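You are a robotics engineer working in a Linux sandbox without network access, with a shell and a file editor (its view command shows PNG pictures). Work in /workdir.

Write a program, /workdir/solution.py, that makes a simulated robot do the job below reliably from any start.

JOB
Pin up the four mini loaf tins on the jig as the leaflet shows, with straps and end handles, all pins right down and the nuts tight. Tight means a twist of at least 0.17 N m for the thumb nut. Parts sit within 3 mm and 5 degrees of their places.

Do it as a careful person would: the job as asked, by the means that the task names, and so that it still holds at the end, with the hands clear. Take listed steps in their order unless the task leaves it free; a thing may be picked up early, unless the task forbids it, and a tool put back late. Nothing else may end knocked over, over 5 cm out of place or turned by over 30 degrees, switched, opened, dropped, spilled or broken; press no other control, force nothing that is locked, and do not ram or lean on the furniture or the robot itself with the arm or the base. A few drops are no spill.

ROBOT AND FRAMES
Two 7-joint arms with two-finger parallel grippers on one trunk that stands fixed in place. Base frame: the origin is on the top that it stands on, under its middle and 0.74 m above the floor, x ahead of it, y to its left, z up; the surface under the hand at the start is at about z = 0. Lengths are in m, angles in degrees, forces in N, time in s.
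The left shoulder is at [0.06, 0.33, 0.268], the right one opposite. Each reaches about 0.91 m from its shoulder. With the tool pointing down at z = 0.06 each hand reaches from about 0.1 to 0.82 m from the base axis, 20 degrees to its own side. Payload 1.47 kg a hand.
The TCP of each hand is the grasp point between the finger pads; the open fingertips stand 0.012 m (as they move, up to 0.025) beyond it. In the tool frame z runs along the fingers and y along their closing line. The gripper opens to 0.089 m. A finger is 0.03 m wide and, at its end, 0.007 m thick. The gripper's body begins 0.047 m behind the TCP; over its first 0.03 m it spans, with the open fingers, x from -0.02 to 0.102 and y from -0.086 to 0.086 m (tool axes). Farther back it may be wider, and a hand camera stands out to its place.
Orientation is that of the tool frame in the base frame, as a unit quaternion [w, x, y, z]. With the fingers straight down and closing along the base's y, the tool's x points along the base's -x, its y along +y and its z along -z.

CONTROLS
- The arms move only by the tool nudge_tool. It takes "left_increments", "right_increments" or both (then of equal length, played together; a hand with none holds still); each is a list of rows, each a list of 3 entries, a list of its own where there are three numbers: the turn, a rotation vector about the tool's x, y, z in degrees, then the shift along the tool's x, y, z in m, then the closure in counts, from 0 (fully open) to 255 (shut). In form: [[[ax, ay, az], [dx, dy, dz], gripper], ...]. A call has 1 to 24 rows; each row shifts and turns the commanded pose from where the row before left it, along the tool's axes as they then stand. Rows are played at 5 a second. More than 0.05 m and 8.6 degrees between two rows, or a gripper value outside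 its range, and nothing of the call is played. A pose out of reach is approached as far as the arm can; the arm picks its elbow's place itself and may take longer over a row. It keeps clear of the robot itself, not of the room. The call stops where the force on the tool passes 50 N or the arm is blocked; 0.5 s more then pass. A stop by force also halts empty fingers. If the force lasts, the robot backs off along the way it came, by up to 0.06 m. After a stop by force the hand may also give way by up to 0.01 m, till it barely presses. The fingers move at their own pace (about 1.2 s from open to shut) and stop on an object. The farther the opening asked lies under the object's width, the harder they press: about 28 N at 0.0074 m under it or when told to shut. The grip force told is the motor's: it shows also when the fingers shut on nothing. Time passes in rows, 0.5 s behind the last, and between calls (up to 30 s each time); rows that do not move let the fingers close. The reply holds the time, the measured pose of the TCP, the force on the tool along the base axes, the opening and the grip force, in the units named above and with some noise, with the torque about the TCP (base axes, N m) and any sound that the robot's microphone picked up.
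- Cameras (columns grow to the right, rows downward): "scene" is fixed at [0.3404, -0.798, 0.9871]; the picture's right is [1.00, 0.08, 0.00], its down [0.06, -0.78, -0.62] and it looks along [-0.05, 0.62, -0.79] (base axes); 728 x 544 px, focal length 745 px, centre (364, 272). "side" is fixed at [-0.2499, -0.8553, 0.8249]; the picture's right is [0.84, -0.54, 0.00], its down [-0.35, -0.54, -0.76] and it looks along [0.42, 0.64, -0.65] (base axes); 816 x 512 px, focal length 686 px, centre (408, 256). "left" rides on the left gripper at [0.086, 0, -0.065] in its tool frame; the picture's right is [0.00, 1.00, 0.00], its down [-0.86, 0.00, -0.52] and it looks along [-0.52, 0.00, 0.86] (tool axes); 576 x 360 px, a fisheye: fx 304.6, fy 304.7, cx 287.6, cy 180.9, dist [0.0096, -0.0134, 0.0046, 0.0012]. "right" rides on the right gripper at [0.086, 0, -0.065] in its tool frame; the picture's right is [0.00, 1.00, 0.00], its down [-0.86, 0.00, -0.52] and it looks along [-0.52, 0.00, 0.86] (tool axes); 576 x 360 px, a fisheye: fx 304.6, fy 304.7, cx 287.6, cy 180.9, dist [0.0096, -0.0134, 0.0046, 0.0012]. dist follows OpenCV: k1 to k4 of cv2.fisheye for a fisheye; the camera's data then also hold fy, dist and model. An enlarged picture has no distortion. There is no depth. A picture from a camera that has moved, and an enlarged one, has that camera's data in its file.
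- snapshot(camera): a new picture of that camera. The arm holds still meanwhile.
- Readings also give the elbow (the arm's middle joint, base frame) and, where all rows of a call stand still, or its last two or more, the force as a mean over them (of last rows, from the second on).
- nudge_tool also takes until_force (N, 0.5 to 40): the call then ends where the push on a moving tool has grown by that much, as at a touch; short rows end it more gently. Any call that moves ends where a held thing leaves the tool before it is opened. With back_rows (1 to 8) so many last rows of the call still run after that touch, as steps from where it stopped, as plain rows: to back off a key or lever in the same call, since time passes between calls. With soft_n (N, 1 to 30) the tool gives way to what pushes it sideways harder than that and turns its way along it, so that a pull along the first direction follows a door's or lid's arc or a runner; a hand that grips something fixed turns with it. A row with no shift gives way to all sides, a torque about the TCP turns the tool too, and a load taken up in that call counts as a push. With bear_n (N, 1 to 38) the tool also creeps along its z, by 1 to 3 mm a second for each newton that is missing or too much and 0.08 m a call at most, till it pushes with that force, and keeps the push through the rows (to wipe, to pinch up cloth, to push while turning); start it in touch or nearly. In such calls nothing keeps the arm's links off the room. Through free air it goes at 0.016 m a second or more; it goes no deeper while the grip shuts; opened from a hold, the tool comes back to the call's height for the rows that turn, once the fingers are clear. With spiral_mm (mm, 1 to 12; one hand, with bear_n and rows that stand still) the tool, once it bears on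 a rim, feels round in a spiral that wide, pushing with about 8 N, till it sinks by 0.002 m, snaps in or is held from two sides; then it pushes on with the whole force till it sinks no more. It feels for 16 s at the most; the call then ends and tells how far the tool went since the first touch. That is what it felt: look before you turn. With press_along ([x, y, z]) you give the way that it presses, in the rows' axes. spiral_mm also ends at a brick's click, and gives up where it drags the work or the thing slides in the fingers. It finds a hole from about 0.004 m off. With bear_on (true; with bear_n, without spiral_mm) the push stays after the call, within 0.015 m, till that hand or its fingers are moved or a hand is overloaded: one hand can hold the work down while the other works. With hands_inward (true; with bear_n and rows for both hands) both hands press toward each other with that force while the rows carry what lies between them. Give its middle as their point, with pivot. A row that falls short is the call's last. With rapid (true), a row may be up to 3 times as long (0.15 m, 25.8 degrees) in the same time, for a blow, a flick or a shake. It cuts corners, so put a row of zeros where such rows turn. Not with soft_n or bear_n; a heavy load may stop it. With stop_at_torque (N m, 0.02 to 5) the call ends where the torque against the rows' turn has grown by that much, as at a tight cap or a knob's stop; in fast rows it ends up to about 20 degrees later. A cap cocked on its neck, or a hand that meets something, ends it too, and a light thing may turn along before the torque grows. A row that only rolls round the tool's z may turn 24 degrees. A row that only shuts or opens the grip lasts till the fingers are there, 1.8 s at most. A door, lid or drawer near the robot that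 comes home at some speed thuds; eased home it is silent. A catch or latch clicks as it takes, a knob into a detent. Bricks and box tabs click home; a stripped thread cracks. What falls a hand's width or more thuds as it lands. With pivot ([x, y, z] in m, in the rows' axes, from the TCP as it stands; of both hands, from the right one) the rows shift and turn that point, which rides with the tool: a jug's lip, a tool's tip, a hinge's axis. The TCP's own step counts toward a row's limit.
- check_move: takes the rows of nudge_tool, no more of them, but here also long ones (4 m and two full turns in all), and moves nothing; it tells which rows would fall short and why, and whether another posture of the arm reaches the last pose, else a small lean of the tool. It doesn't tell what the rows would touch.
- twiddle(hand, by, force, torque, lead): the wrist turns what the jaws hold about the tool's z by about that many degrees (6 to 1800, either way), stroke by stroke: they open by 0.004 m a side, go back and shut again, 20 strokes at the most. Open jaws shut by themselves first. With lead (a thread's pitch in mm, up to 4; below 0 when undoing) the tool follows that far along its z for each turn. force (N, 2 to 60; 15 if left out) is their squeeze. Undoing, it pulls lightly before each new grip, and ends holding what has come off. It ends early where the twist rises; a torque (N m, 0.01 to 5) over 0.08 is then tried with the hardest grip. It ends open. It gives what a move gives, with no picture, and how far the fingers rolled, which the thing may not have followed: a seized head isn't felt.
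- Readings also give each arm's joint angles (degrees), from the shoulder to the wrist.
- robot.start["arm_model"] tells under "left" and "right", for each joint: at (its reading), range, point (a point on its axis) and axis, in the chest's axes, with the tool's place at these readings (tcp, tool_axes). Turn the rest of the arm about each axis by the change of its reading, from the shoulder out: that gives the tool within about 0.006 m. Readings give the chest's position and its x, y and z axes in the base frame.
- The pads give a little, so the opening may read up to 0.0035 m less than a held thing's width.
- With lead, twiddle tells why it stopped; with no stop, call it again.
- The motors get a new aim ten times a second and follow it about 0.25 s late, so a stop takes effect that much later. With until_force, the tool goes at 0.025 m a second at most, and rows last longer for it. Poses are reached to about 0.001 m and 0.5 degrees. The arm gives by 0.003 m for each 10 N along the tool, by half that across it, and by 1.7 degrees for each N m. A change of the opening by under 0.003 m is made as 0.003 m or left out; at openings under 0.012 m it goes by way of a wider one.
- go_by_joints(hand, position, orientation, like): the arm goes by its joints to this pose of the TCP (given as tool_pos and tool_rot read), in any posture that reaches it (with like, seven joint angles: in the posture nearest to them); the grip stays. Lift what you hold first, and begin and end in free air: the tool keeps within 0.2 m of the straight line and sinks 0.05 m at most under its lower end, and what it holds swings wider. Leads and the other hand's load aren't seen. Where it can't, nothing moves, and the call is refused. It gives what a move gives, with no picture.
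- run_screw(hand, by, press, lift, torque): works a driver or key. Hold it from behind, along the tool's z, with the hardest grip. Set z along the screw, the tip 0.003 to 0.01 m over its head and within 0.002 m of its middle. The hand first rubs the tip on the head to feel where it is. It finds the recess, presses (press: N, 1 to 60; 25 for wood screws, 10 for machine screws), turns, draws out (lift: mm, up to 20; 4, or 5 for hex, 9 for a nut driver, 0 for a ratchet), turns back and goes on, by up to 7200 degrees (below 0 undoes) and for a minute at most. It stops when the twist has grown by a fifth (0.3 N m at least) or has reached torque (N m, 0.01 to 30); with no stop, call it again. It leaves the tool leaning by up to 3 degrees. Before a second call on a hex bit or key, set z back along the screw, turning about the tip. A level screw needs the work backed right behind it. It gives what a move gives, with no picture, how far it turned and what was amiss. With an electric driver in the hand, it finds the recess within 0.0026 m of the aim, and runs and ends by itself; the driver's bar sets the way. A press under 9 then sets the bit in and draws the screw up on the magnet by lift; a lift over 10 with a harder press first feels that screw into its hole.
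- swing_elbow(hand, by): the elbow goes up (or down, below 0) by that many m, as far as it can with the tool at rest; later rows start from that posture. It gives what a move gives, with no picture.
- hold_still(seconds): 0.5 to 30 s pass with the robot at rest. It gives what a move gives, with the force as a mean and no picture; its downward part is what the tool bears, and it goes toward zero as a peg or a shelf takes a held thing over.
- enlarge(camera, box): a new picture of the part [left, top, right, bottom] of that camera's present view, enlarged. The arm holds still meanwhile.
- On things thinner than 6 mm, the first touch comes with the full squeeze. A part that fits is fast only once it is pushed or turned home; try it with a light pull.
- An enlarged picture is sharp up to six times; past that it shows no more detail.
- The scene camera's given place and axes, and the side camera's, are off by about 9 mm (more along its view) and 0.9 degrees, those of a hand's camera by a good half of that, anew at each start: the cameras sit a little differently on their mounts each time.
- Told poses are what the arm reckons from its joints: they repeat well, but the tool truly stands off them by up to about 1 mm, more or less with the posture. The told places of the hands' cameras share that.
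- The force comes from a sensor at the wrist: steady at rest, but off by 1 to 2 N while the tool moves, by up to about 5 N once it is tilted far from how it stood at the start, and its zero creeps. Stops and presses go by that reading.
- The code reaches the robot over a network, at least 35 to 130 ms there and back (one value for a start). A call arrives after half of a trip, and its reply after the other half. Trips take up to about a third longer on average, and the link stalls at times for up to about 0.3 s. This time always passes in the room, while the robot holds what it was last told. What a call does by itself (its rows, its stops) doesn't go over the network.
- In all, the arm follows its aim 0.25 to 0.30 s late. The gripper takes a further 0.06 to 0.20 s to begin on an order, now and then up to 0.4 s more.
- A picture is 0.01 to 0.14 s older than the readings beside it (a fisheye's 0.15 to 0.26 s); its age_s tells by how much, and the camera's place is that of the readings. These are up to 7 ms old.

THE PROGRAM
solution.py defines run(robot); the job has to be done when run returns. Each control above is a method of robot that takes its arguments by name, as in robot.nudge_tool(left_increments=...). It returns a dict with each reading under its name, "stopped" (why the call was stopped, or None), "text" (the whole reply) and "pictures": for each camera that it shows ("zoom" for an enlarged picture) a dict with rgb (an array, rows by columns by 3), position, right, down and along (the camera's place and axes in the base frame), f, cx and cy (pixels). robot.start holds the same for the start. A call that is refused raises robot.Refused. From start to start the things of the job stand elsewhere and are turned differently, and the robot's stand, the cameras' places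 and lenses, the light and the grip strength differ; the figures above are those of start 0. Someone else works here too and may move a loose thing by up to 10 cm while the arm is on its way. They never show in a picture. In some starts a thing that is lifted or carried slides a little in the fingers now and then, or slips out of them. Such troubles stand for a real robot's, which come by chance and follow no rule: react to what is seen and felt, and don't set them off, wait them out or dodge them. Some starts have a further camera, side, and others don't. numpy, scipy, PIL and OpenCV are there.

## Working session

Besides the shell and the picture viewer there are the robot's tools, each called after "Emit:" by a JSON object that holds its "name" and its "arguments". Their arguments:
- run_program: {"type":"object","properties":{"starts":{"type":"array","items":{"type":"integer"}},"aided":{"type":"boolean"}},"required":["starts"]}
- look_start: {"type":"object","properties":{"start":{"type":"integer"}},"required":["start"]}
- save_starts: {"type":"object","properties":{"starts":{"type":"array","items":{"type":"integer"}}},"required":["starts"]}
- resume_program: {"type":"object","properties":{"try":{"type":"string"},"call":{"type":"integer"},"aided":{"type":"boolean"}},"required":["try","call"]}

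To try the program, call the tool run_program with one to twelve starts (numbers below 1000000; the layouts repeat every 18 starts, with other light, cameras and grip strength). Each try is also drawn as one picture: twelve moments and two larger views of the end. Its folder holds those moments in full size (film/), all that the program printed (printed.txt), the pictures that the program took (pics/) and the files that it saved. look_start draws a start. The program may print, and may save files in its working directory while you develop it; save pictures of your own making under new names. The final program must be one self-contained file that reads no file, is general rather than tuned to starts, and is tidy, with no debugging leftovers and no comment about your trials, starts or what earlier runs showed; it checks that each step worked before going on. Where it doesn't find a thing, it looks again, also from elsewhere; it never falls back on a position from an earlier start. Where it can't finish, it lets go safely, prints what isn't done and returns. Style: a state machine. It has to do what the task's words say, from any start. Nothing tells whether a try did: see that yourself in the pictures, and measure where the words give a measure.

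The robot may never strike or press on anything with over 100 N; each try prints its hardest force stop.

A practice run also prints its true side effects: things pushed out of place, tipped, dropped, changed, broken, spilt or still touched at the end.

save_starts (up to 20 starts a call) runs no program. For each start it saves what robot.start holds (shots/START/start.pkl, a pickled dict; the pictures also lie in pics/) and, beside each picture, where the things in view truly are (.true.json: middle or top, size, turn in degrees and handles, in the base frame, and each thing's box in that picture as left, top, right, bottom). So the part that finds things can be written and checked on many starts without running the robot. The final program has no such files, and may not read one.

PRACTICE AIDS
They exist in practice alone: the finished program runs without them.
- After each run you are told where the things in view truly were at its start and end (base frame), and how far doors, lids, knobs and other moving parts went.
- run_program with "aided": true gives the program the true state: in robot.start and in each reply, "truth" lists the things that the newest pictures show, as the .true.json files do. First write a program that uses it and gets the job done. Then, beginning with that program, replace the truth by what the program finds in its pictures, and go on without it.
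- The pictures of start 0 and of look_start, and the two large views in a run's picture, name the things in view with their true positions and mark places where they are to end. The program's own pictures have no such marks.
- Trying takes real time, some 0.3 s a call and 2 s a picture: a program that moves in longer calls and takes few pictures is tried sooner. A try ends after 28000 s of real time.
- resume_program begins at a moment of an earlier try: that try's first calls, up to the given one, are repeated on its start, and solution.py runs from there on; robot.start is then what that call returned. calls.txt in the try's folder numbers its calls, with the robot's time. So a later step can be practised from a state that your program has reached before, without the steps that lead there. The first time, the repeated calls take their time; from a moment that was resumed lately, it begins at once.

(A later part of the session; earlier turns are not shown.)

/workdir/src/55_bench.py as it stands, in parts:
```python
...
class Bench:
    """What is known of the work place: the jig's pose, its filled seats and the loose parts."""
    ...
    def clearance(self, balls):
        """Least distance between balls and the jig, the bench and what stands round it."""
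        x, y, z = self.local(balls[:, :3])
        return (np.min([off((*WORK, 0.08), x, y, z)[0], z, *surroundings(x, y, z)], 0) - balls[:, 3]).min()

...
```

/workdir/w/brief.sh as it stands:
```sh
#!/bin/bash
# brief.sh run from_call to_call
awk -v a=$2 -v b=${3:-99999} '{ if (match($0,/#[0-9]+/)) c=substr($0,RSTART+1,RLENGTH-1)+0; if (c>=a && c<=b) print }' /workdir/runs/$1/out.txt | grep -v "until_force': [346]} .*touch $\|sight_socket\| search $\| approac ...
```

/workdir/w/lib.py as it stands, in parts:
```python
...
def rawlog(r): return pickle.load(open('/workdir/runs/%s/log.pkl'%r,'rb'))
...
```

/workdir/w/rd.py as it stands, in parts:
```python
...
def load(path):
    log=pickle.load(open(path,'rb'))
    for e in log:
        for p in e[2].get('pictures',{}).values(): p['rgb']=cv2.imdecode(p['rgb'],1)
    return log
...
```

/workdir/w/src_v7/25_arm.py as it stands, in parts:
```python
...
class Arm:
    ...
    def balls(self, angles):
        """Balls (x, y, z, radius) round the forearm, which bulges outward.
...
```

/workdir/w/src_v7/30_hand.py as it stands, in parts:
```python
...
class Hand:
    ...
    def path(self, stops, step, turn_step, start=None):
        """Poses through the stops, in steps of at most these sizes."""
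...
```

```bash
cd /workdir; W=200 w/brief.sh 028_start198 505 565 | head -60; cd w; python3 - <<'EOF'
from lib import *
L=rawlog('028_start198')
for i in range(520,612):
    n,k,d,_=L[i]
    if 'left_tool_pos' in d and ('left_increments' in k or k.get('hand')=='left'): print(i,n,len(k.get('left_increments',[])),d['left_tool_pos'],d['left_joint angles'],d['left_elbow'],[a for a in d if 'leant' in a])
EOF
```

```text
 734.7 #507 check [0.2981, 0.1436, 0.0944]
      #509 look 0.51 d [1.  0.3 0. ]  
 736.3 #509 next_step ======== 16 thumb nut [-0.032 -0.176]
      #515 spot (0.024 -0.355 z4 l0 y0) (-0.019 -0.356 z4 l0 y0) (-0.062 -0.355 z4 l0 y0) (-0.105 -0.356 z4 l0 y0)
      #515 to_seat 167 errands [('r', 2.2), ('r', 2.2), ('r', 2.3)]
      (1 no way)
      #518 nudge_tool {} [0.3448, 0.0509, 0.4264] F [-0.7, -0.5, 0.3] w 0.088 row 15 (left): the arm was blocked (forearm on something outside) ['the left forearm leant on something, up to 29 N:']
 761.8 #519 recover !!!!!!!!  row 15 (left hand): the arm was blocked (forearm on something outside)
      #520 nudge_tool {} [0.3399, 0.0588, 0.4343] F [-0.1, -0.7, 0.0] w 0.088 row 7 (left): the arm was blocked (forearm on something outside) ['the left forearm leant on something, up to 58 N:']
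 766.8 #521 recover !!!!!!!!  row 7 (left hand): the arm was blocked (forearm on something outside)
      (8 no way)
      #532 nudge_tool {} [0.3464, 0.0605, 0.4255] F [0.4, -0.6, 0.0] w 0.088 row 6 (left): the arm was blocked (forearm on something outside) ['the left forearm leant on something, up to 21 N:']
 773.9 #533 recover !!!!!!!!  row 6 (left hand): the arm was blocked (forearm on something outside)
      #535 nudge_tool {} [0.3435, 0.0496, 0.4275] F [-0.1, -0.8, 0.4] w 0.088 row 6 (left): the arm was blocked (forearm on something outside) ['the left forearm leant on something, up to 41 N:']
 779.4 #536 recover !!!!!!!!  row 6 (left hand): the arm was blocked (forearm on something outside)
      #540 spot 
      #540 to_seat 167 errands [('r', 2.2), ('r', 2.2), ('r', 2.3)]
      #542 nudge_tool {} [0.1826, -0.0212, 0.2021] F [0.0, -0.9, -0.4] w 0.088 row 4 (left): the arm was blocked (forearm on something outside) ['the left forearm leant on something, up to 35 N:']
      #543 nudge_tool {} [0.1549, -0.0565, 0.1634] F [0.2, -0.5, -0.1] w 0.088 None ['the left forearm leant on something, up to 12 N:']
 787.9 #543 recover !!!!!!!!  row 4 (left hand): the arm was blocked (forearm on something outside)
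      #547 spot 
      #547 to_seat 167 errands [('r', 2.2), ('r', 2.2), ('r', 2.3)]
      #548 nudge_tool {} [0.4072, 0.0595, 0.2767] F [0.0, -0.6, 0.4] w 0.088 row 6 (left): the arm was blocked (forearm on something outside) ['the left forearm leant on something, up to 137 N:']
 797.5 #549 recover !!!!!!!!  row 6 (left hand): the arm was blocked (forearm on something outside)
      #550 nudge_tool {} [0.4186, 0.0586, 0.2762] F [0.3, -0.8, -0.3] w 0.088 row 6 (left): the arm was blocked (forearm on something outside) ['the left forearm leant on something, up to 34 N:']
      #551 nudge_tool {} [0.4237, -0.0336, 0.1642] F [0.3, -0.9, 0.3] w 0.088 None ['the left forearm leant on something, up to 6 N:']
 801.4 #551 recover !!!!!!!!  row 6 (left hand): the arm was blocked (forearm on something outside)
      #552 nudge_tool {} [0.4182, 0.0512, 0.2684] F [-0.2, -0.9, -0.4] w 0.088 row 6 (left): the arm was blocked (forearm on something outside) ['the left forearm leant on something, up to 36 N:']
      #553 nudge_tool {} [0.4261, -0.0314, 0.1646] F [-0.1, -0.6, -0.3] w 0.088 None ['the left forearm leant on something, up to 17 N:']
 805.4 #553 recover !!!!!!!!  row 6 (left hand): the arm was blocked (forearm on something outside)
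      #554 nudge_tool {} [0.4194, 0.0504, 0.2664] F [0.3, -0.8, 0.0] w 0.088 row 5 (left): the arm was blocked (forearm on something outside) ['the left forearm leant on something, up to 44 N:']
      #555 nudge_tool {} [0.4269, -0.0303, 0.1658] F [-0.4, -0.2, -0.3] w 0.088 None ['the left forearm leant on something, up to 11 N:']
 809.1 #555 recover !!!!!!!!  row 5 (left hand): the arm was blocked (forearm on something outside)
      (6 no way)
      #556 nudge_tool {} [0.4213, 0.0459, 0.2582] F [-0.1, -0.5, 0.2] w 0.088 row 5 (left): the arm was blocked (forearm on something outside) ['the left forearm leant on something, up to 37 N:']
 813.7 #557 recover !!!!!!!!  row 5 (left hand): the arm was blocked (forearm on something outside)
      #564 spot (-0.105 -0.355 z4 l0 y0) (-0.019 -0.355 z4 l0 y0) (0.024 -0.355 z4 l0 y0) (-0.062 -0.355 z4 l0 y0)
      #564 to_seat 167 errands [('r', 2.2), ('r', 2.2), ('r', 2.3)]
      #565 nudge_tool {} [0.3484, 0.1167, 0.4766] F [0.4, -0.8, -0.1] w 0.088 row 16 (left): the arm was blocked (forearm on something outside) ['the left forearm leant on something, up to 21 N:']
520 nudge_tool 13 [0.3399, 0.0588, 0.4343] [-88.7, 23.1, 146.8, 102.0, -16.2, 93.0, 29.9] [0.0901, 0.4039, 0.555] ['the left forearm leant on something, up to 58 N']
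521 nudge_tool 8 [0.3261, -0.047, 0.3487] [-81.7, 13.1, 142.3, 110.0, -11.1, 72.7, 21.2] [0.0962, 0.3512, 0.5628] []
522 swing_elbow 0 [0.3259, -0.0469, 0.3489] [-81.7, 13.3, 142.4, 110.1, -11.2, 72.6, 21.2] [0.0961, 0.352, 0.5629] []
531 swing_elbow 0 [0.3259, -0.0469, 0.349] [-81.7, 13.3, 142.4, 110.1, -11.2, 72.6, 21.2] [0.0961, 0.352, 0.5629] []
532 nudge_tool 12 [0.3464, 0.0605, 0.4255] [-87.6, 25.1, 145.1, 104.7, -17.0, 90.3, 28.8] [0.094, 0.4138, 0.552] ['the left forearm leant on something, up to 21 N']
533 nudge_tool 8 [0.3256, -0.0474, 0.3479] [-80.2, 13.4, 141.2, 110.1, -11.7, 72.7, 21.9] [0.0969, 0.3521, 0.5633] []
534 swing_elbow 0 [0.3255, -0.0471, 0.348] [-80.3, 13.6, 141.3, 110.3, -11.8, 72.6, 22.0] [0.0968, 0.3529, 0.5619] []
535 nudge_tool 12 [0.3435, 0.0496, 0.4275] [-85.4, 23.4, 144.1, 103.0, -16.8, 90.8, 29.6] [0.0969, 0.405, 0.5541] ['the left forearm leant on something, up to 41 N']
536 nudge_tool 7 [0.3256, -0.0471, 0.3477] [-79.0, 13.7, 140.0, 110.2, -11.7, 72.7, 22.0] [0.099, 0.3531, 0.562] []
537 swing_elbow 0 [0.3255, -0.0469, 0.3481] [-79.0, 13.9, 140.1, 110.3, -11.8, 72.6, 22.1] [0.0989, 0.354, 0.562] []
539 nudge_tool 9 [0.1542, -0.0567, 0.1624] [-71.3, 21.1, 146.4, 151.2, -21.1, 32.9, 15.5] [0.1076, 0.3818, 0.557] []
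541 swing_elbow 0 [0.1544, -0.0567, 0.1624] [-91.6, 18.3, 167.4, 151.8, -7.4, 31.1, 5.5] [0.0699, 0.374, 0.5619] []
542 nudge_tool 17 [0.1826, -0.0212, 0.2021] [-87.0, 29.0, 158.6, 151.1, -16.6, 43.5, 14.4] [0.0839, 0.4278, 0.5479] ['the left forearm leant on something, up to 35 N']
543 nudge_tool 4 [0.1549, -0.0565, 0.1634] [-74.3, 20.7, 149.3, 151.5, -19.0, 32.3, 14.0] [0.1019, 0.3819, 0.558] ['the left forearm leant on something, up to 12 N']
544 swing_elbow 0 [0.155, -0.0562, 0.1635] [-74.4, 20.9, 149.3, 151.6, -19.0, 32.2, 14.0] [0.1031, 0.3829, 0.5579] []
546 nudge_tool 9 [0.4228, -0.0342, 0.1639] [-82.4, -6.3, 127.2, 128.7, 8.7, 32.6, -6.3] [0.093, 0.261, 0.556] []
548 nudge_tool 15 [0.4072, 0.0595, 0.2767] [-96.4, 18.8, 140.8, 125.9, -19.0, 61.1, 18.7] [0.0868, 0.3889, 0.5581] ['the left forearm leant on something, up to 137 N']
549 nudge_tool 8 [0.4225, -0.0341, 0.1637] [-85.6, -5.8, 130.4, 128.8, 7.7, 32.4, -5.3] [0.095, 0.2641, 0.5561] []
550 nudge_tool 15 [0.4186, 0.0586, 0.2762] [-94.0, 19.6, 136.7, 126.2, -18.3, 58.1, 17.6] [0.0918, 0.3949, 0.5571] ['the left forearm leant on something, up to 34 N']
551 nudge_tool 8 [0.4237, -0.0336, 0.1642] [-82.5, -6.2, 127.2, 128.7, 8.6, 32.5, -5.7] [0.0929, 0.2621, 0.5559] ['the left forearm leant on something, up to 6 N']
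552 nudge_tool 15 [0.4182, 0.0512, 0.2684] [-91.4, 19.7, 134.5, 127.4, -19.4, 55.6, 18.5] [0.096, 0.395, 0.556] ['the left forearm leant on something, up to 36 N']
553 nudge_tool 8 [0.4261, -0.0314, 0.1646] [-80.3, -6.7, 124.4, 128.4, 10.0, 33.1, -6.9] [0.0919, 0.2601, 0.5561] ['the left forearm leant on something, up to 17 N']
554 nudge_tool 15 [0.4194, 0.0504, 0.2664] [-88.2, 19.9, 131.7, 126.9, -20.5, 56.1, 19.3] [0.1009, 0.3959, 0.5549] ['the left forearm leant on something, up to 44 N']
555 nudge_tool 7 [0.4269, -0.0303, 0.1658] [-76.4, -7.4, 120.3, 128.2, 11.6, 33.7, -7.9] [0.0892, 0.2571, 0.555] ['the left forearm leant on something, up to 11 N']
556 nudge_tool 15 [0.4213, 0.0459, 0.2582] [-90.8, 17.9, 133.4, 127.8, -18.2, 53.2, 17.2] [0.097, 0.3862, 0.5582] ['the left forearm leant on something, up to 37 N']
557 nudge_tool 7 [0.4274, -0.0302, 0.1662] [-80.8, -6.6, 124.8, 128.1, 9.8, 33.7, -6.5] [0.092, 0.26, 0.5561] []
559 nudge_tool 13 [0.2719, -0.3464, 0.1637] [-98.7, -67.3, 142.2, 27.1, 34.5, 90.5, 81.3] [0.135, 0.0519, 0.3429] []
565 nudge_tool 20 [0.3484, 0.1167, 0.4766] [-69.7, 30.7, 134.0, 90.9, -23.1, 109.6, 64.4] [0.1371, 0.4281, 0.539] ['the left forearm leant on something, up to 21 N']
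566 nudge_tool 9 [0.327, -0.0226, 0.3825] [-58.5, 13.9, 120.4, 98.0, -11.6, 89.0, 71.2] [0.1221, 0.344, 0.559] ['the left forearm leant on something, up to 15 N']
567 swing_elbow 0 [0.3271, -0.0226, 0.3825] [-98.9, 7.0, 153.9, 98.4, -2.7, 87.8, 63.7] [0.0851, 0.3221, 0.5651] []
568 nudge_tool 10 [0.3648, 0.2071, 0.5415] [-98.5, 20.3, 141.1, 76.4, -14.5, 119.0, 39.1] [0.0829, 0.3981, 0.5569] ['the left forearm leant on something, up to 56 N']
569 nudge_tool 9 [0.3434, 0.0741, 0.4472] [-94.9, 18.1, 147.0, 95.4, -9.8, 99.5, 57.4] [0.0839, 0.3809, 0.5601] ['the left forearm leant on something, up to 43 N']
570 swing_elbow 0 [0.3435, 0.074, 0.4474] [-95.0, 18.2, 147.0, 95.4, -9.8, 99.5, 57.4] [0.0842, 0.3821, 0.5601] []
579 swing_elbow 0 [0.3435, 0.074, 0.4474] [-95.0, 18.2, 147.0, 95.4, -9.8, 99.5, 57.4] [0.0842, 0.3821, 0.5601] []
580 nudge_tool 7 [0.3604, 0.1899, 0.5311] [-103.9, 19.7, 146.1, 79.8, -12.6, 116.1, 39.8] [0.075, 0.3931, 0.559] ['the left forearm leant on something, up to 60 N']
581 nudge_tool 8 [0.3433, 0.0736, 0.4477] [-101.4, 16.5, 151.4, 94.9, -7.7, 99.6, 55.5] [0.077, 0.3731, 0.562] []
582 swing_elbow 0 [0.3433, 0.0737, 0.4478] [-101.4, 16.6, 151.4, 95.0, -7.7, 99.5, 55.5] [0.0769, 0.374, 0.562] []
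583 nudge_tool 7 [0.3753, 0.2687, 0.5784] [-101.8, 15.5, 133.6, 63.4, -13.5, 126.3, 25.2] [0.0881, 0.3799, 0.56] ['the left forearm leant on something, up to 52 N']
584 nudge_tool 9 [0.3762, 0.2695, 0.5778] [-101.9, 15.5, 133.5, 63.4, -13.6, 126.2, 25.6] [0.0881, 0.3799, 0.56] ['the left forearm leant on something, up to 22 N']
585 swing_elbow 0 [0.376, 0.269, 0.5775] [-138.5, 9.9, 156.4, 64.1, -4.5, 124.5, 16.7] [0.072, 0.3479, 0.5648] []
586 nudge_tool 1 [0.38, 0.2999, 0.6] [-139.8, 3.8, 148.9, 52.2, -2.4, 130.7, 7.8] [0.0969, 0.3341, 0.5628] []
610 nudge_tool 4 [0.3798, 0.2997, 0.6217] [-151.8, -11.6, 140.2, 26.4, 12.5, 143.8, -0.7] [0.162, 0.313, 0.5472] []
611 nudge_tool 4 [0.3797, 0.2997, 0.6218] [-151.8, -11.5, 140.2, 26.4, 12.5, 143.8, -0.7] [0.162, 0.313, 0.5472] []
```

View /workdir/runs/028_start198/film.png

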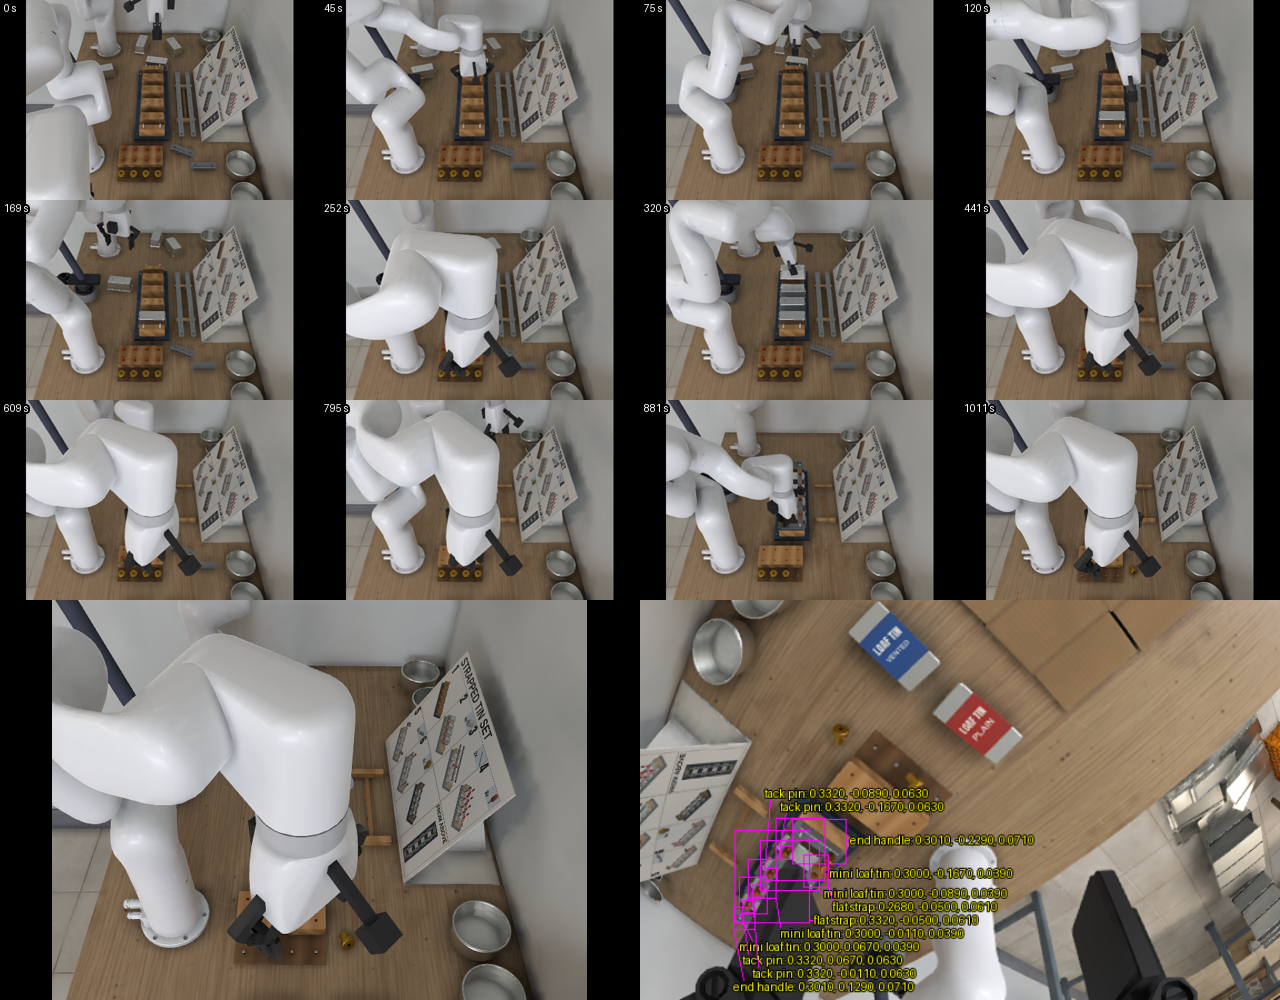

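```bash
cd /workdir/w; python3 - <<'EOF'
from lib import *
L=rawlog('028_start198')
last=None
for i in range(0,521):
    n,k,d,_=L[i]
    if 'left_tool_pos' in d and (i==0 or 'left_increments' in k or k.get('hand')=='left'):
        a=np.array(d['left_joint angles'])
        if last is None or abs(a-last)[:3].max()>6 or n=='swing_elbow': print(i,n,len(k.get('left_increments',[])),d['left_tool_pos'],d['left_joint angles'],d['left_elbow'],[a for a in d if 'leant' in a]); last=a
print(L[0][2]['arm_model']['left'])
EOF
```

```text
0 start 0 [0.3179, -0.0386, 0.3801] [48.9, -4.7, 5.8, 97.2, 0.5, 87.5, -125.4] [0.074, 0.305, 0.564] []
2 nudge_tool 24 [0.4006, -0.0386, 0.3604] [40.2, -1.9, 11.1, 99.8, -9.5, 74.7, 53.3] [0.0849, 0.2949, 0.5632] []
12 nudge_tool 16 [0.2989, -0.1292, 0.1403] [50.2, 14.9, 13.1, 113.8, -4.2, 51.6, -36.9] [0.1309, 0.2272, 0.538] []
15 nudge_tool 15 [0.2993, -0.0504, 0.1302] [39.9, 4.0, 18.1, 129.7, -2.0, 46.5, -128.2] [0.103, 0.272, 0.5573] []
18 nudge_tool 13 [0.3373, 0.0335, 0.15] [28.4, 0.8, 7.1, 130.4, 26.4, 61.5, -127.5] [0.1061, 0.298, 0.56] []
21 nudge_tool 14 [0.2999, -0.1002, 0.1903] [42.9, 6.8, 18.5, 115.6, -2.4, 57.9, -25.2] [0.1099, 0.2611, 0.553] []
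23 nudge_tool 15 [0.3802, 0.3019, 0.5987] [17.5, -3.2, -11.7, 52.4, -0.2, 130.8, 5.7] [0.0971, 0.3299, 0.563] []
260 nudge_tool 23 [0.2515, -0.3284, 0.1655] [54.4, 37.3, 25.7, 83.4, -20.1, 48.1, 11.4] [0.167, 0.1421, 0.4719] []
262 swing_elbow 0 [0.2517, -0.3284, 0.1655] [67.3, 34.9, 8.3, 83.9, -6.0, 46.4, 3.4] [0.1341, 0.1332, 0.4788] []
264 nudge_tool 8 [0.2385, -0.306, 0.0956] [66.9, 45.9, 11.1, 72.8, -8.9, 61.9, -11.1] [0.147, 0.0989, 0.4351] []
275 nudge_tool 10 [0.2671, -0.1674, 0.1206] [57.7, 20.1, 10.6, 109.8, -4.5, 50.3, -19.6] [0.1319, 0.1989, 0.525] []
287 nudge_tool 11 [0.2816, -0.3062, 0.096] [67.6, 49.1, 5.0, 66.5, -3.9, 64.6, 27.7] [0.1529, 0.0921, 0.4199] []
296 nudge_tool 20 [0.3318, -0.1672, 0.1203] [60.2, 24.9, 1.3, 102.2, -0.7, 53.0, 16.9] [0.1442, 0.181, 0.5122] []
308 nudge_tool 9 [0.3143, -0.2957, 0.0935] [68.4, 39.0, 1.1, 88.5, -10.9, 39.4, 31.9] [0.1419, 0.1201, 0.4632] []
317 nudge_tool 22 [0.2645, -0.0864, 0.1193] [56.5, 0.9, 8.3, 140.5, -12.4, 25.2, 30.4] [0.0851, 0.279, 0.56] []
324 nudge_tool 5 [0.2689, -0.0899, 0.1316] [54.9, 7.1, 8.9, 125.4, -1.6, 47.6, 19.8] [0.104, 0.254, 0.5519] []
329 nudge_tool 13 [0.2814, -0.3365, 0.0936] [57.7, 45.5, 17.5, 80.0, -10.4, 42.1, -14.4] [0.1769, 0.1149, 0.438] []
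338 nudge_tool 22 [0.3317, -0.0848, 0.12] [23.2, 8.0, 31.6, 132.4, 9.5, 28.9, -43.6] [0.127, 0.271, 0.552] []
345 nudge_tool 5 [0.3326, -0.0893, 0.1329] [29.4, 14.0, 28.9, 118.1, -8.6, 50.1, -26.6] [0.1481, 0.251, 0.5409] []
350 nudge_tool 12 [0.2395, -0.3359, 0.0938] [53.9, 44.6, 26.5, 84.5, -21.1, 41.1, -4.3] [0.182, 0.123, 0.4439] []
361 nudge_tool 24 [0.3276, -0.0074, 0.1199] [-5.1, -6.2, 54.6, 143.9, 28.8, 31.1, -63.7] [0.0621, 0.2869, 0.5631] []
362 nudge_tool 4 [0.2679, -0.007, 0.1198] [2.1, -17.6, 55.6, 150.2, 42.4, 33.9, -66.4] [-0.002, 0.289, 0.5559] []
366 nudge_tool 11 [0.268, -0.0076, 0.0918] [-0.6, -10.4, 60.0, 151.6, 38.8, 25.5, -64.0] [0.0331, 0.284, 0.561] []
368 nudge_tool 4 [0.2682, -0.0075, 0.1319] [3.1, -19.9, 54.0, 149.4, 41.3, 36.7, -65.2] [-0.013, 0.291, 0.554] []
369 nudge_tool 5 [0.2696, -0.0115, 0.1326] [-10.4, -13.5, 68.1, 139.2, 17.5, 47.3, -44.8] [0.0201, 0.2729, 0.557] []
371 nudge_tool 9 [0.2691, -0.0119, 0.1073] [-17.6, -8.1, 76.1, 141.0, 12.3, 41.6, -40.7] [0.048, 0.273, 0.5598] []
373 swing_elbow 0 [0.2686, -0.0115, 0.1274] [2.9, -8.0, 55.5, 139.9, 9.2, 45.0, -38.3] [0.046, 0.287, 0.5621] []
375 nudge_tool 14 [0.3235, -0.3356, 0.0929] [42.2, 54.6, 38.5, 72.7, -32.1, 49.4, -7.5] [0.2331, 0.1291, 0.404] []
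384 nudge_tool 24 [0.3325, -0.0073, 0.1212] [-55.0, 16.1, 101.5, 144.3, -11.4, 28.4, -35.0] [0.143, 0.359, 0.5522] []
388 nudge_tool 11 [0.3324, -0.0075, 0.0921] [-39.3, 14.1, 85.3, 145.5, -8.9, 22.7, -37.6] [0.1509, 0.3371, 0.5509] []
390 nudge_tool 4 [0.332, -0.0073, 0.1316] [-59.5, 17.1, 106.3, 143.9, -12.4, 30.2, -33.9] [0.1399, 0.3672, 0.5521] []
391 nudge_tool 5 [0.3324, -0.0113, 0.1324] [-53.2, -4.7, 104.1, 132.6, 6.4, 46.0, -43.6] [0.0789, 0.2699, 0.559] []
393 nudge_tool 9 [0.3325, -0.0117, 0.1073] [-59.5, -12.2, 110.4, 133.2, 16.3, 43.6, -50.7] [0.0619, 0.236, 0.5499] []
396 nudge_tool 14 [0.1959, -0.3062, 0.0952] [-70.5, -55.5, 129.0, 74.1, 43.0, 70.0, 11.8] [0.0121, 0.071, 0.4071] []
407 nudge_tool 18 [0.2676, 0.0673, 0.1203] [-12.1, -34.9, 64.0, 150.5, 39.4, 53.9, 21.2] [-0.0749, 0.2528, 0.522] []
420 swing_elbow 0 [0.2689, 0.0664, 0.1268] [20.8, -19.8, 31.4, 152.3, 14.2, 45.5, 40.4] [-0.003, 0.3252, 0.559] []
422 nudge_tool 24 [0.2064, -0.3401, 0.0933] [45.9, 54.4, 43.4, 75.0, -25.8, 54.6, -48.3] [0.2152, 0.118, 0.4071] []
431 nudge_tool 24 [0.4161, 0.0712, 0.0967] [-39.6, 8.0, 71.5, 141.1, 10.7, 28.8, -67.8] [0.136, 0.3279, 0.5561] []
432 nudge_tool 6 [0.3316, 0.0707, 0.1198] [-20.7, -25.2, 60.6, 150.6, 51.4, 44.6, -89.3] [-0.0191, 0.2511, 0.5439] []
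436 nudge_tool 11 [0.3321, 0.071, 0.0917] [-24.5, -19.0, 66.7, 151.9, 52.2, 36.9, -90.4] [0.0108, 0.2551, 0.552] []
438 nudge_tool 4 [0.3317, 0.0708, 0.1319] [-19.6, -27.5, 58.4, 149.9, 50.8, 47.6, -88.7] [-0.0291, 0.251, 0.5411] []
439 nudge_tool 5 [0.3315, 0.067, 0.1319] [-29.8, -29.3, 71.9, 142.0, 35.4, 53.7, -73.1] [-0.0269, 0.222, 0.5311] []
441 nudge_tool 9 [0.3323, 0.0663, 0.1072] [-34.1, -25.9, 78.1, 143.4, 35.1, 48.2, -72.3] [-0.009, 0.2209, 0.5359] []
443 swing_elbow 0 [0.3318, 0.0671, 0.1277] [-12.8, -15.4, 56.7, 143.9, 18.0, 46.2, -59.7] [0.0209, 0.2759, 0.5579] []
444 nudge_tool 14 [0.3796, 0.3008, 0.5992] [-34.7, -4.1, 35.2, 52.5, 3.1, 130.7, 2.6] [0.0949, 0.3181, 0.5629] []
513 nudge_tool 23 [0.2539, -0.3266, 0.1614] [-70.5, -47.4, 127.6, 81.6, 44.7, 56.1, -23.6] [0.0201, 0.093, 0.4428] []
516 swing_elbow 0 [0.2543, -0.3262, 0.1617] [-102.5, -34.9, 174.8, 84.2, 4.1, 46.1, -2.5] [0.1099, 0.1262, 0.4792] []
518 nudge_tool 21 [0.3448, 0.0509, 0.4264] [-89.1, 22.8, 146.2, 103.5, -15.4, 89.9, 28.7] [0.0899, 0.4031, 0.5549] ['the left forearm leant on something, up to 29 N']
519 nudge_tool 9 [0.3196, -0.0782, 0.3284] [-81.3, 8.4, 142.6, 110.1, -8.1, 67.8, 18.0] [0.0921, 0.327, 0.564] []
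520 nudge_tool 13 [0.3399, 0.0588, 0.4343] [-88.7, 23.1, 146.8, 102.0, -16.2, 93.0, 29.9] [0.0901, 0.4039, 0.555] ['the left forearm leant on something, up to 58 N']
{'at': [48.86, -4.72, 5.81, 97.19, 0.46, 87.5, -125.39], 'range': [[-175.0, 175.0], [-116.0, 118.0], [-175.0, 175.0], [-3.0, 181.0], [-175.0, 175.0], [-95.0, 178.0], [-175.0, 175.0]], 'point': [[0.06, 0.33, 0.0], [0.06, 0.33, 0.0], [0.0441, 0.3482, 0.292], [0.0744, 0.3055, 0.2963], [0.2739, 0.0234, 0.3589], [0.2739, 0.0234, 0.3589], [0.3179, -0.0386, 0.2619]], 'axis': [[0.0, 0.0, -1.0], [0.7531, 0.658, 0.0], [0.0542, -0.062, -0.9966], [0.8155, 0.5786, 0.0083], [-0.5784, 0.8146, 0.0434], [0.8154, 0.5789, 0.0003], [-0.0004, 0.0, 1.0]], 'slides': [False, False, False, False, False, False, False], 'tcp': [0.318, -0.0386, 0.1121], 'tool_axes': [[-1.0, 0.0002, -0.0004], [0.0002, 1.0, 0.0], [0.0004, 0.0, -1.0]]}
```

```bash
cd /workdir/w; grep -c leant ../runs/02[3-8]_*/out.txt | grep -v ':0'; grep -h leant ../runs/02[3-8]_*/out.txt | grep -v "028_start198" | cut -c1-230 | head -5; for r in ../runs/02[3-8]_*; do [ $r != ../runs/028_start198 ] && grep -H leant $r/out.txt | cut -c1-240; done
```

```text
../runs/023_start113/out.txt:8
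../runs/028_start191/out.txt:2
../runs/028_start198/out.txt:21
      #498 twiddle {'hand': 'left', 'by': 1800, 'lead': 1.0, 'torque': 0.25, 'force': 15} [0.3315, 0.2263, 0.1146] F [-1.1, -3.0, 0.7] w 0.0248 the arm was blocked (forearm on something outside) ['the left forearm leant on somethi
      #499 nudge_tool {} [0.3304, 0.2294, 0.1129] F [-5.9, -8.2, 2.3] w 0.0272 row 1 (left): the arm was blocked (forearm on something outside) ['the left forearm leant on something, up to 51 N:']
      #500 nudge_tool {} [0.33, 0.2293, 0.1122] F [0.3, 0.5, -0.2] w 0.0381 None ['the left forearm leant on something, up to 46 N:']
      #502 nudge_tool {} [0.3299, 0.218, 0.1189] F [0.5, 0.5, -0.2] w 0.0381 row 2 (left): the arm was blocked (forearm on something outside) ['the left forearm leant on something, up to 77 N:']
      #504 nudge_tool {} [0.3325, 0.2073, 0.1274] F [0.3, 0.7, 0.0] w 0.0381 row 3 (left): the arm was blocked (forearm on something outside) ['the left forearm leant on something, up to 95 N:']
../runs/023_start113/out.txt:      #498 twiddle {'hand': 'left', 'by': 1800, 'lead': 1.0, 'torque': 0.25, 'force': 15} [0.3315, 0.2263, 0.1146] F [-1.1, -3.0, 0.7] w 0.0248 the arm was blocked (forearm on something outside) ['the left forea
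../runs/023_start113/out.txt:      #499 nudge_tool {} [0.3304, 0.2294, 0.1129] F [-5.9, -8.2, 2.3] w 0.0272 row 1 (left): the arm was blocked (forearm on something outside) ['the left forearm leant on something, up to 51 N:']
../runs/023_start113/out.txt:      #500 nudge_tool {} [0.33, 0.2293, 0.1122] F [0.3, 0.5, -0.2] w 0.0381 None ['the left forearm leant on something, up to 46 N:']
../runs/023_start113/out.txt:      #502 nudge_tool {} [0.3299, 0.218, 0.1189] F [0.5, 0.5, -0.2] w 0.0381 row 2 (left): the arm was blocked (forearm on something outside) ['the left forearm leant on something, up to 77 N:']
../runs/023_start113/out.txt:      #504 nudge_tool {} [0.3325, 0.2073, 0.1274] F [0.3, 0.7, 0.0] w 0.0381 row 3 (left): the arm was blocked (forearm on something outside) ['the left forearm leant on something, up to 95 N:']
../runs/023_start113/out.txt:      #506 nudge_tool {} [0.3336, 0.2085, 0.1355] F [0.3, 0.6, -0.4] w 0.0381 row 3 (left): the arm was blocked (forearm on something outside) ['the left forearm leant on something, up to 50 N:']
../runs/023_start113/out.txt:      #508 nudge_tool {} [0.3355, 0.2094, 0.1463] F [0.4, 0.6, -0.1] w 0.0381 row 3 (left): the arm was blocked (forearm on something outside) ['the left forearm leant on something, up to 72 N:']
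../runs/023_start113/out.txt:      #510 nudge_tool {} [0.3367, 0.2106, 0.1554] F [0.4, 0.9, -0.1] w 0.0381 row 3 (left): the arm was blocked (forearm on something outside) ['the left forearm leant on something, up to 47 N:']
../runs/028_start191/out.txt:      #458 nudge_tool {} [0.1407, 0.225, 0.1577] F [3.7, 0.7, -6.1] w 0.0867 None ['the left upper arm leant on something, up to 6 N:']
../runs/028_start191/out.txt:      #461 nudge_tool {} [0.3224, 0.3462, 0.1617] F [0.1, -0.1, -0.6] w 0.0885 None ['the left upper arm leant on something, up to 8 N:']
```

```bash
cd /workdir/w; cat > q20.py <<'EOF'
from lib import *
import os
for r in sorted(glob.glob('../runs/02[4-8]_*')):
    r=os.path.basename(r)
    try: L=rawlog(r); cal=pickle.load(open('/workdir/runs/%s/cal.pkl'%r,'rb'))
    except Exception as e: continue
    if r.startswith('027'): continue
    st=L[0][2]; arm=Arm(st,'left'); b=Bench(); b.jig=cal['left'][1]
    A={s:np.array([d[s+'_joint angles'] for n,k,d,_ in L if s+'_joint angles' in d]) for s in('left','right')}
    room=[b.clearance(arm.balls(a)) for a in A['left'][::1]]
    sw=[(k['hand'][0]) for n,k,d,_ in L if n=='swing_elbow']
    print(r,'y0 %.2f'%b.jig[1,3],'J3 left %.0f..%.0f end %.0f right %.0f..%.0f'%(A['left'][:,2].min(),A['left'][:,2].max(),A['left'][-1,2],A['right'][:,2].min(),A['right'][:,2].max()),'room %.0f mm'%(1000*min(room)),'swings',sw.count('l'),sw.count('r'))
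EOF
python3 q20.py
```

```text
024_start108 y0 -0.05 J3 left -31..82 end -9 right -107..90 room 15 mm swings 5 12
024_start113 y0 0.05 J3 left -37..64 end -3 right -41..144 room 35 mm swings 6 5
024_start126 y0 -0.05 J3 left -27..132 end -27 right -107..89 room 21 mm swings 4 9
024_start127 y0 0.05 J3 left -37..59 end -34 right -47..172 room 23 mm swings 11 23
024_start128 y0 0.05 J3 left -42..62 end 1 right -34..139 room 39 mm swings 1 5
024_start130 y0 0.25 J3 left -116..53 end 7 right -14..10 room 38 mm swings 13 0
024_start133 y0 0.45 J3 left -80..40 end 12 right -15..9 room -47 mm swings 15 0
024_start137 y0 0.05 J3 left -35..62 end -2 right -24..174 room 25 mm swings 7 10
025_start145 y0 0.05 J3 left -64..63 end -2 right -55..167 room 41 mm swings 9 14
025_start149 y0 0.05 J3 left -32..64 end 8 right -44..128 room 44 mm swings 3 4
025_start150 y0 0.25 J3 left -55..57 end -8 right -16..8 room 89 mm swings 22 0
025_start152 y0 0.45 J3 left -114..47 end 9 right -10..18 room -45 mm swings 19 0
025_start153 y0 0.45 J3 left -79..48 end 12 right -13..11 room -49 mm swings 14 0
025_start154 y0 0.45 J3 left -79..49 end 11 right -17..5 room -43 mm swings 13 0
025_start156 y0 0.25 J3 left -71..54 end 7 right -18..5 room 75 mm swings 18 0
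025_start157 y0 0.45 J3 left -80..44 end 12 right -17..5 room -47 mm swings 16 0
025_start158 y0 0.05 J3 left -35..86 end 3 right -46..171 room 59 mm swings 11 14
025_start159 y0 0.45 J3 left -80..43 end 15 right -17..5 room -48 mm swings 18 0
025_start160 y0 0.45 J3 left -80..40 end 9 right -21..4 room -48 mm swings 15 0
025_start161 y0 0.35 J3 left -75..63 end 6 right -20..5 room -44 mm swings 17 0
026_start108 y0 -0.05 J3 left -12..12 end -12 right -111..122 room 26 mm swings 0 5
026_start145 y0 0.05 J3 left -68..40 end 13 right -55..158 room -55 mm swings 6 9
026_start149 y0 0.05 J3 left -29..40 end -12 right -44..128 room 45 mm swings 0 2
026_start150 y0 0.25 J3 left -121..53 end 26 right -16..8 room 55 mm swings 10 0
026_start153 y0 0.45 J3 left -70..45 end 38 right -13..11 room 53 mm swings 10 0
026_start161 y0 0.35 J3 left -82..51 end 35 right -20..5 room 42 mm swings 12 0
028_start180 y0 -0.05 J3 left -17..135 end -16 right -106..90 room 23 mm swings 9 6
028_start181 y0 0.05 J3 left -26..64 end -4 right -39..157 room 61 mm swings 7 10
028_start182 y0 0.05 J3 left -34..61 end -2 right -44..158 room 28 mm swings 6 8
028_start183 y0 0.45 J3 left -100..38 end 12 right -20..4 room -42 mm swings 14 0
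028_start184 y0 0.25 J3 left -98..53 end 6 right -13..10 room 54 mm swings 14 0
028_start185 y0 0.05 J3 left -36..64 end 9 right -51..172 room 34 mm swings 4 11
028_start186 y0 0.25 J3 left -59..50 end 7 right -17..5 room 102 mm swings 16 0
028_start187 y0 0.45 J3 left -79..38 end 9 right -17..5 room -42 mm swings 19 0
028_start191 y0 0.05 J3 left -39..60 end 29 right -24..172 room 23 mm swings 13 12
028_start194 y0 0.05 J3 left -41..64 end -1 right -43..158 room 20 mm swings 11 11
028_start197 y0 0.35 J3 left -78..73 end 4 right -17..5 room -43 mm swings 14 0
028_start198 y0 -0.05 J3 left -12..175 end 139 right -45..90 room -16 mm swings 16 20
```

```bash
cd /workdir/w; python3 - <<'EOF'
from lib import *
r='028_start191'
L=rawlog(r); cal=pickle.load(open('/workdir/runs/%s/cal.pkl'%r,'rb')); arm=Arm(L[0][2],'left'); b=Bench(); b.jig=cal['left'][1]
for i in range(450,466):
    n,k,d,_=L[i]
    if 'left_tool_pos' in d and ('left_increments' in k or k.get('hand')=='left'): print(i,n,len(k.get('left_increments',[])),d['left_tool_pos'],d['left_joint angles'],d['left_elbow'],[a for a in d if 'leant' in a],round(b.clearance(arm.balls(np.array(d['left_joint angles']))),3))
r='028_start198'
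L=rawlog(r); cal=pickle.load(open('/workdir/runs/%s/cal.pkl'%r,'rb')); arm=Arm(L[0][2],'left'); b=Bench(); b.jig=cal['left'][1]
for i in range(510,590):
    n,k,d,_=L[i]
    if 'left_tool_pos' in d and ('left_increments' in k or k.get('hand')=='left'): print(i,n,d['left_joint angles'],[a for a in d if 'leant' in a],round(b.clearance(arm.balls(np.array(d['left_joint angles']))),3))
EOF
```

```text
450 nudge_tool 10 [0.1641, 0.0077, 0.1641] [35.5, -25.3, 35.5, 148.1, 17.7, 54.4, -14.1] [-0.0282, 0.3561, 0.551] [] 0.159
452 swing_elbow 0 [0.1641, 0.0075, 0.1643] [47.6, -22.6, 23.9, 148.4, 11.1, 53.1, -8.8] [-0.002, 0.366, 0.557] [] 0.15
453 nudge_tool 15 [0.3809, 0.2993, 0.601] [16.5, -2.3, -10.3, 50.7, -0.5, 131.5, 5.8] [0.1011, 0.3279, 0.5631] [] 0.126
513 nudge_tool [-70.5, -47.4, 127.6, 81.6, 44.7, 56.1, -23.6] [] 0.232
514 nudge_tool [-70.5, -47.3, 127.6, 81.6, 44.7, 56.0, -23.6] [] 0.233
516 swing_elbow [-102.5, -34.9, 174.8, 84.2, 4.1, 46.1, -2.5] [] 0.227
518 nudge_tool [-89.1, 22.8, 146.2, 103.5, -15.4, 89.9, 28.7] ['the left forearm leant on something, up to 29 N'] -0.003
519 nudge_tool [-81.3, 8.4, 142.6, 110.1, -8.1, 67.8, 18.0] [] 0.076
520 nudge_tool [-88.7, 23.1, 146.8, 102.0, -16.2, 93.0, 29.9] ['the left forearm leant on something, up to 58 N'] -0.002
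521 nudge_tool [-81.7, 13.1, 142.3, 110.0, -11.1, 72.7, 21.2] [] 0.052
522 swing_elbow [-81.7, 13.3, 142.4, 110.1, -11.2, 72.6, 21.2] [] 0.051
531 swing_elbow [-81.7, 13.3, 142.4, 110.1, -11.2, 72.6, 21.2] [] 0.051
532 nudge_tool [-87.6, 25.1, 145.1, 104.7, -17.0, 90.3, 28.8] ['the left forearm leant on something, up to 21 N'] -0.012
533 nudge_tool [-80.2, 13.4, 141.2, 110.1, -11.7, 72.7, 21.9] [] 0.051
534 swing_elbow [-80.3, 13.6, 141.3, 110.3, -11.8, 72.6, 22.0] [] 0.05
535 nudge_tool [-85.4, 23.4, 144.1, 103.0, -16.8, 90.8, 29.6] ['the left forearm leant on something, up to 41 N'] -0.002
536 nudge_tool [-79.0, 13.7, 140.0, 110.2, -11.7, 72.7, 22.0] [] 0.05
537 swing_elbow [-79.0, 13.9, 140.1, 110.3, -11.8, 72.6, 22.1] [] 0.049
539 nudge_tool [-71.3, 21.1, 146.4, 151.2, -21.1, 32.9, 15.5] [] 0.045
541 swing_elbow [-91.6, 18.3, 167.4, 151.8, -7.4, 31.1, 5.5] [] 0.052
542 nudge_tool [-87.0, 29.0, 158.6, 151.1, -16.6, 43.5, 14.4] ['the left forearm leant on something, up to 35 N'] -0.006
543 nudge_tool [-74.3, 20.7, 149.3, 151.5, -19.0, 32.3, 14.0] ['the left forearm leant on something, up to 12 N'] 0.044
544 swing_elbow [-74.4, 20.9, 149.3, 151.6, -19.0, 32.2, 14.0] [] 0.043
546 nudge_tool [-82.4, -6.3, 127.2, 128.7, 8.7, 32.6, -6.3] [] 0.119
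548 nudge_tool [-96.4, 18.8, 140.8, 125.9, -19.0, 61.1, 18.7] ['the left forearm leant on something, up to 137 N'] -0.006
549 nudge_tool [-85.6, -5.8, 130.4, 128.8, 7.7, 32.4, -5.3] [] 0.117
550 nudge_tool [-94.0, 19.6, 136.7, 126.2, -18.3, 58.1, 17.6] ['the left forearm leant on something, up to 34 N'] -0.013
551 nudge_tool [-82.5, -6.2, 127.2, 128.7, 8.6, 32.5, -5.7] ['the left forearm leant on something, up to 6 N'] 0.119
552 nudge_tool [-91.4, 19.7, 134.5, 127.4, -19.4, 55.6, 18.5] ['the left forearm leant on something, up to 36 N'] -0.013
553 nudge_tool [-80.3, -6.7, 124.4, 128.4, 10.0, 33.1, -6.9] ['the left forearm leant on something, up to 17 N'] 0.12
554 nudge_tool [-88.2, 19.9, 131.7, 126.9, -20.5, 56.1, 19.3] ['the left forearm leant on something, up to 44 N'] -0.013
555 nudge_tool [-76.4, -7.4, 120.3, 128.2, 11.6, 33.7, -7.9] ['the left forearm leant on something, up to 11 N'] 0.123
556 nudge_tool [-90.8, 17.9, 133.4, 127.8, -18.2, 53.2, 17.2] ['the left forearm leant on something, up to 37 N'] -0.005
557 nudge_tool [-80.8, -6.6, 124.8, 128.1, 9.8, 33.7, -6.5] [] 0.119
559 nudge_tool [-98.7, -67.3, 142.2, 27.1, 34.5, 90.5, 81.3] [] 0.221
565 nudge_tool [-69.7, 30.7, 134.0, 90.9, -23.1, 109.6, 64.4] ['the left forearm leant on something, up to 21 N'] -0.012
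566 nudge_tool [-58.5, 13.9, 120.4, 98.0, -11.6, 89.0, 71.2] ['the left forearm leant on something, up to 15 N'] 0.061
567 swing_elbow [-98.9, 7.0, 153.9, 98.4, -2.7, 87.8, 63.7] [] 0.071
568 nudge_tool [-98.5, 20.3, 141.1, 76.4, -14.5, 119.0, 39.1] ['the left forearm leant on something, up to 56 N'] -0.016
569 nudge_tool [-94.9, 18.1, 147.0, 95.4, -9.8, 99.5, 57.4] ['the left forearm leant on something, up to 43 N'] 0.01
570 swing_elbow [-95.0, 18.2, 147.0, 95.4, -9.8, 99.5, 57.4] [] 0.01
579 swing_elbow [-95.0, 18.2, 147.0, 95.4, -9.8, 99.5, 57.4] [] 0.01
580 nudge_tool [-103.9, 19.7, 146.1, 79.8, -12.6, 116.1, 39.8] ['the left forearm leant on something, up to 60 N'] -0.013
581 nudge_tool [-101.4, 16.5, 151.4, 94.9, -7.7, 99.6, 55.5] [] 0.015
582 swing_elbow [-101.4, 16.6, 151.4, 95.0, -7.7, 99.5, 55.5] [] 0.015
583 nudge_tool [-101.8, 15.5, 133.6, 63.4, -13.5, 126.3, 25.2] ['the left forearm leant on something, up to 52 N'] -0.011
584 nudge_tool [-101.9, 15.5, 133.5, 63.4, -13.6, 126.2, 25.6] ['the left forearm leant on something, up to 22 N'] -0.011
585 swing_elbow [-138.5, 9.9, 156.4, 64.1, -4.5, 124.5, 16.7] [] 0.01
586 nudge_tool [-139.8, 3.8, 148.9, 52.2, -2.4, 130.7, 7.8] [] 0.02
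```

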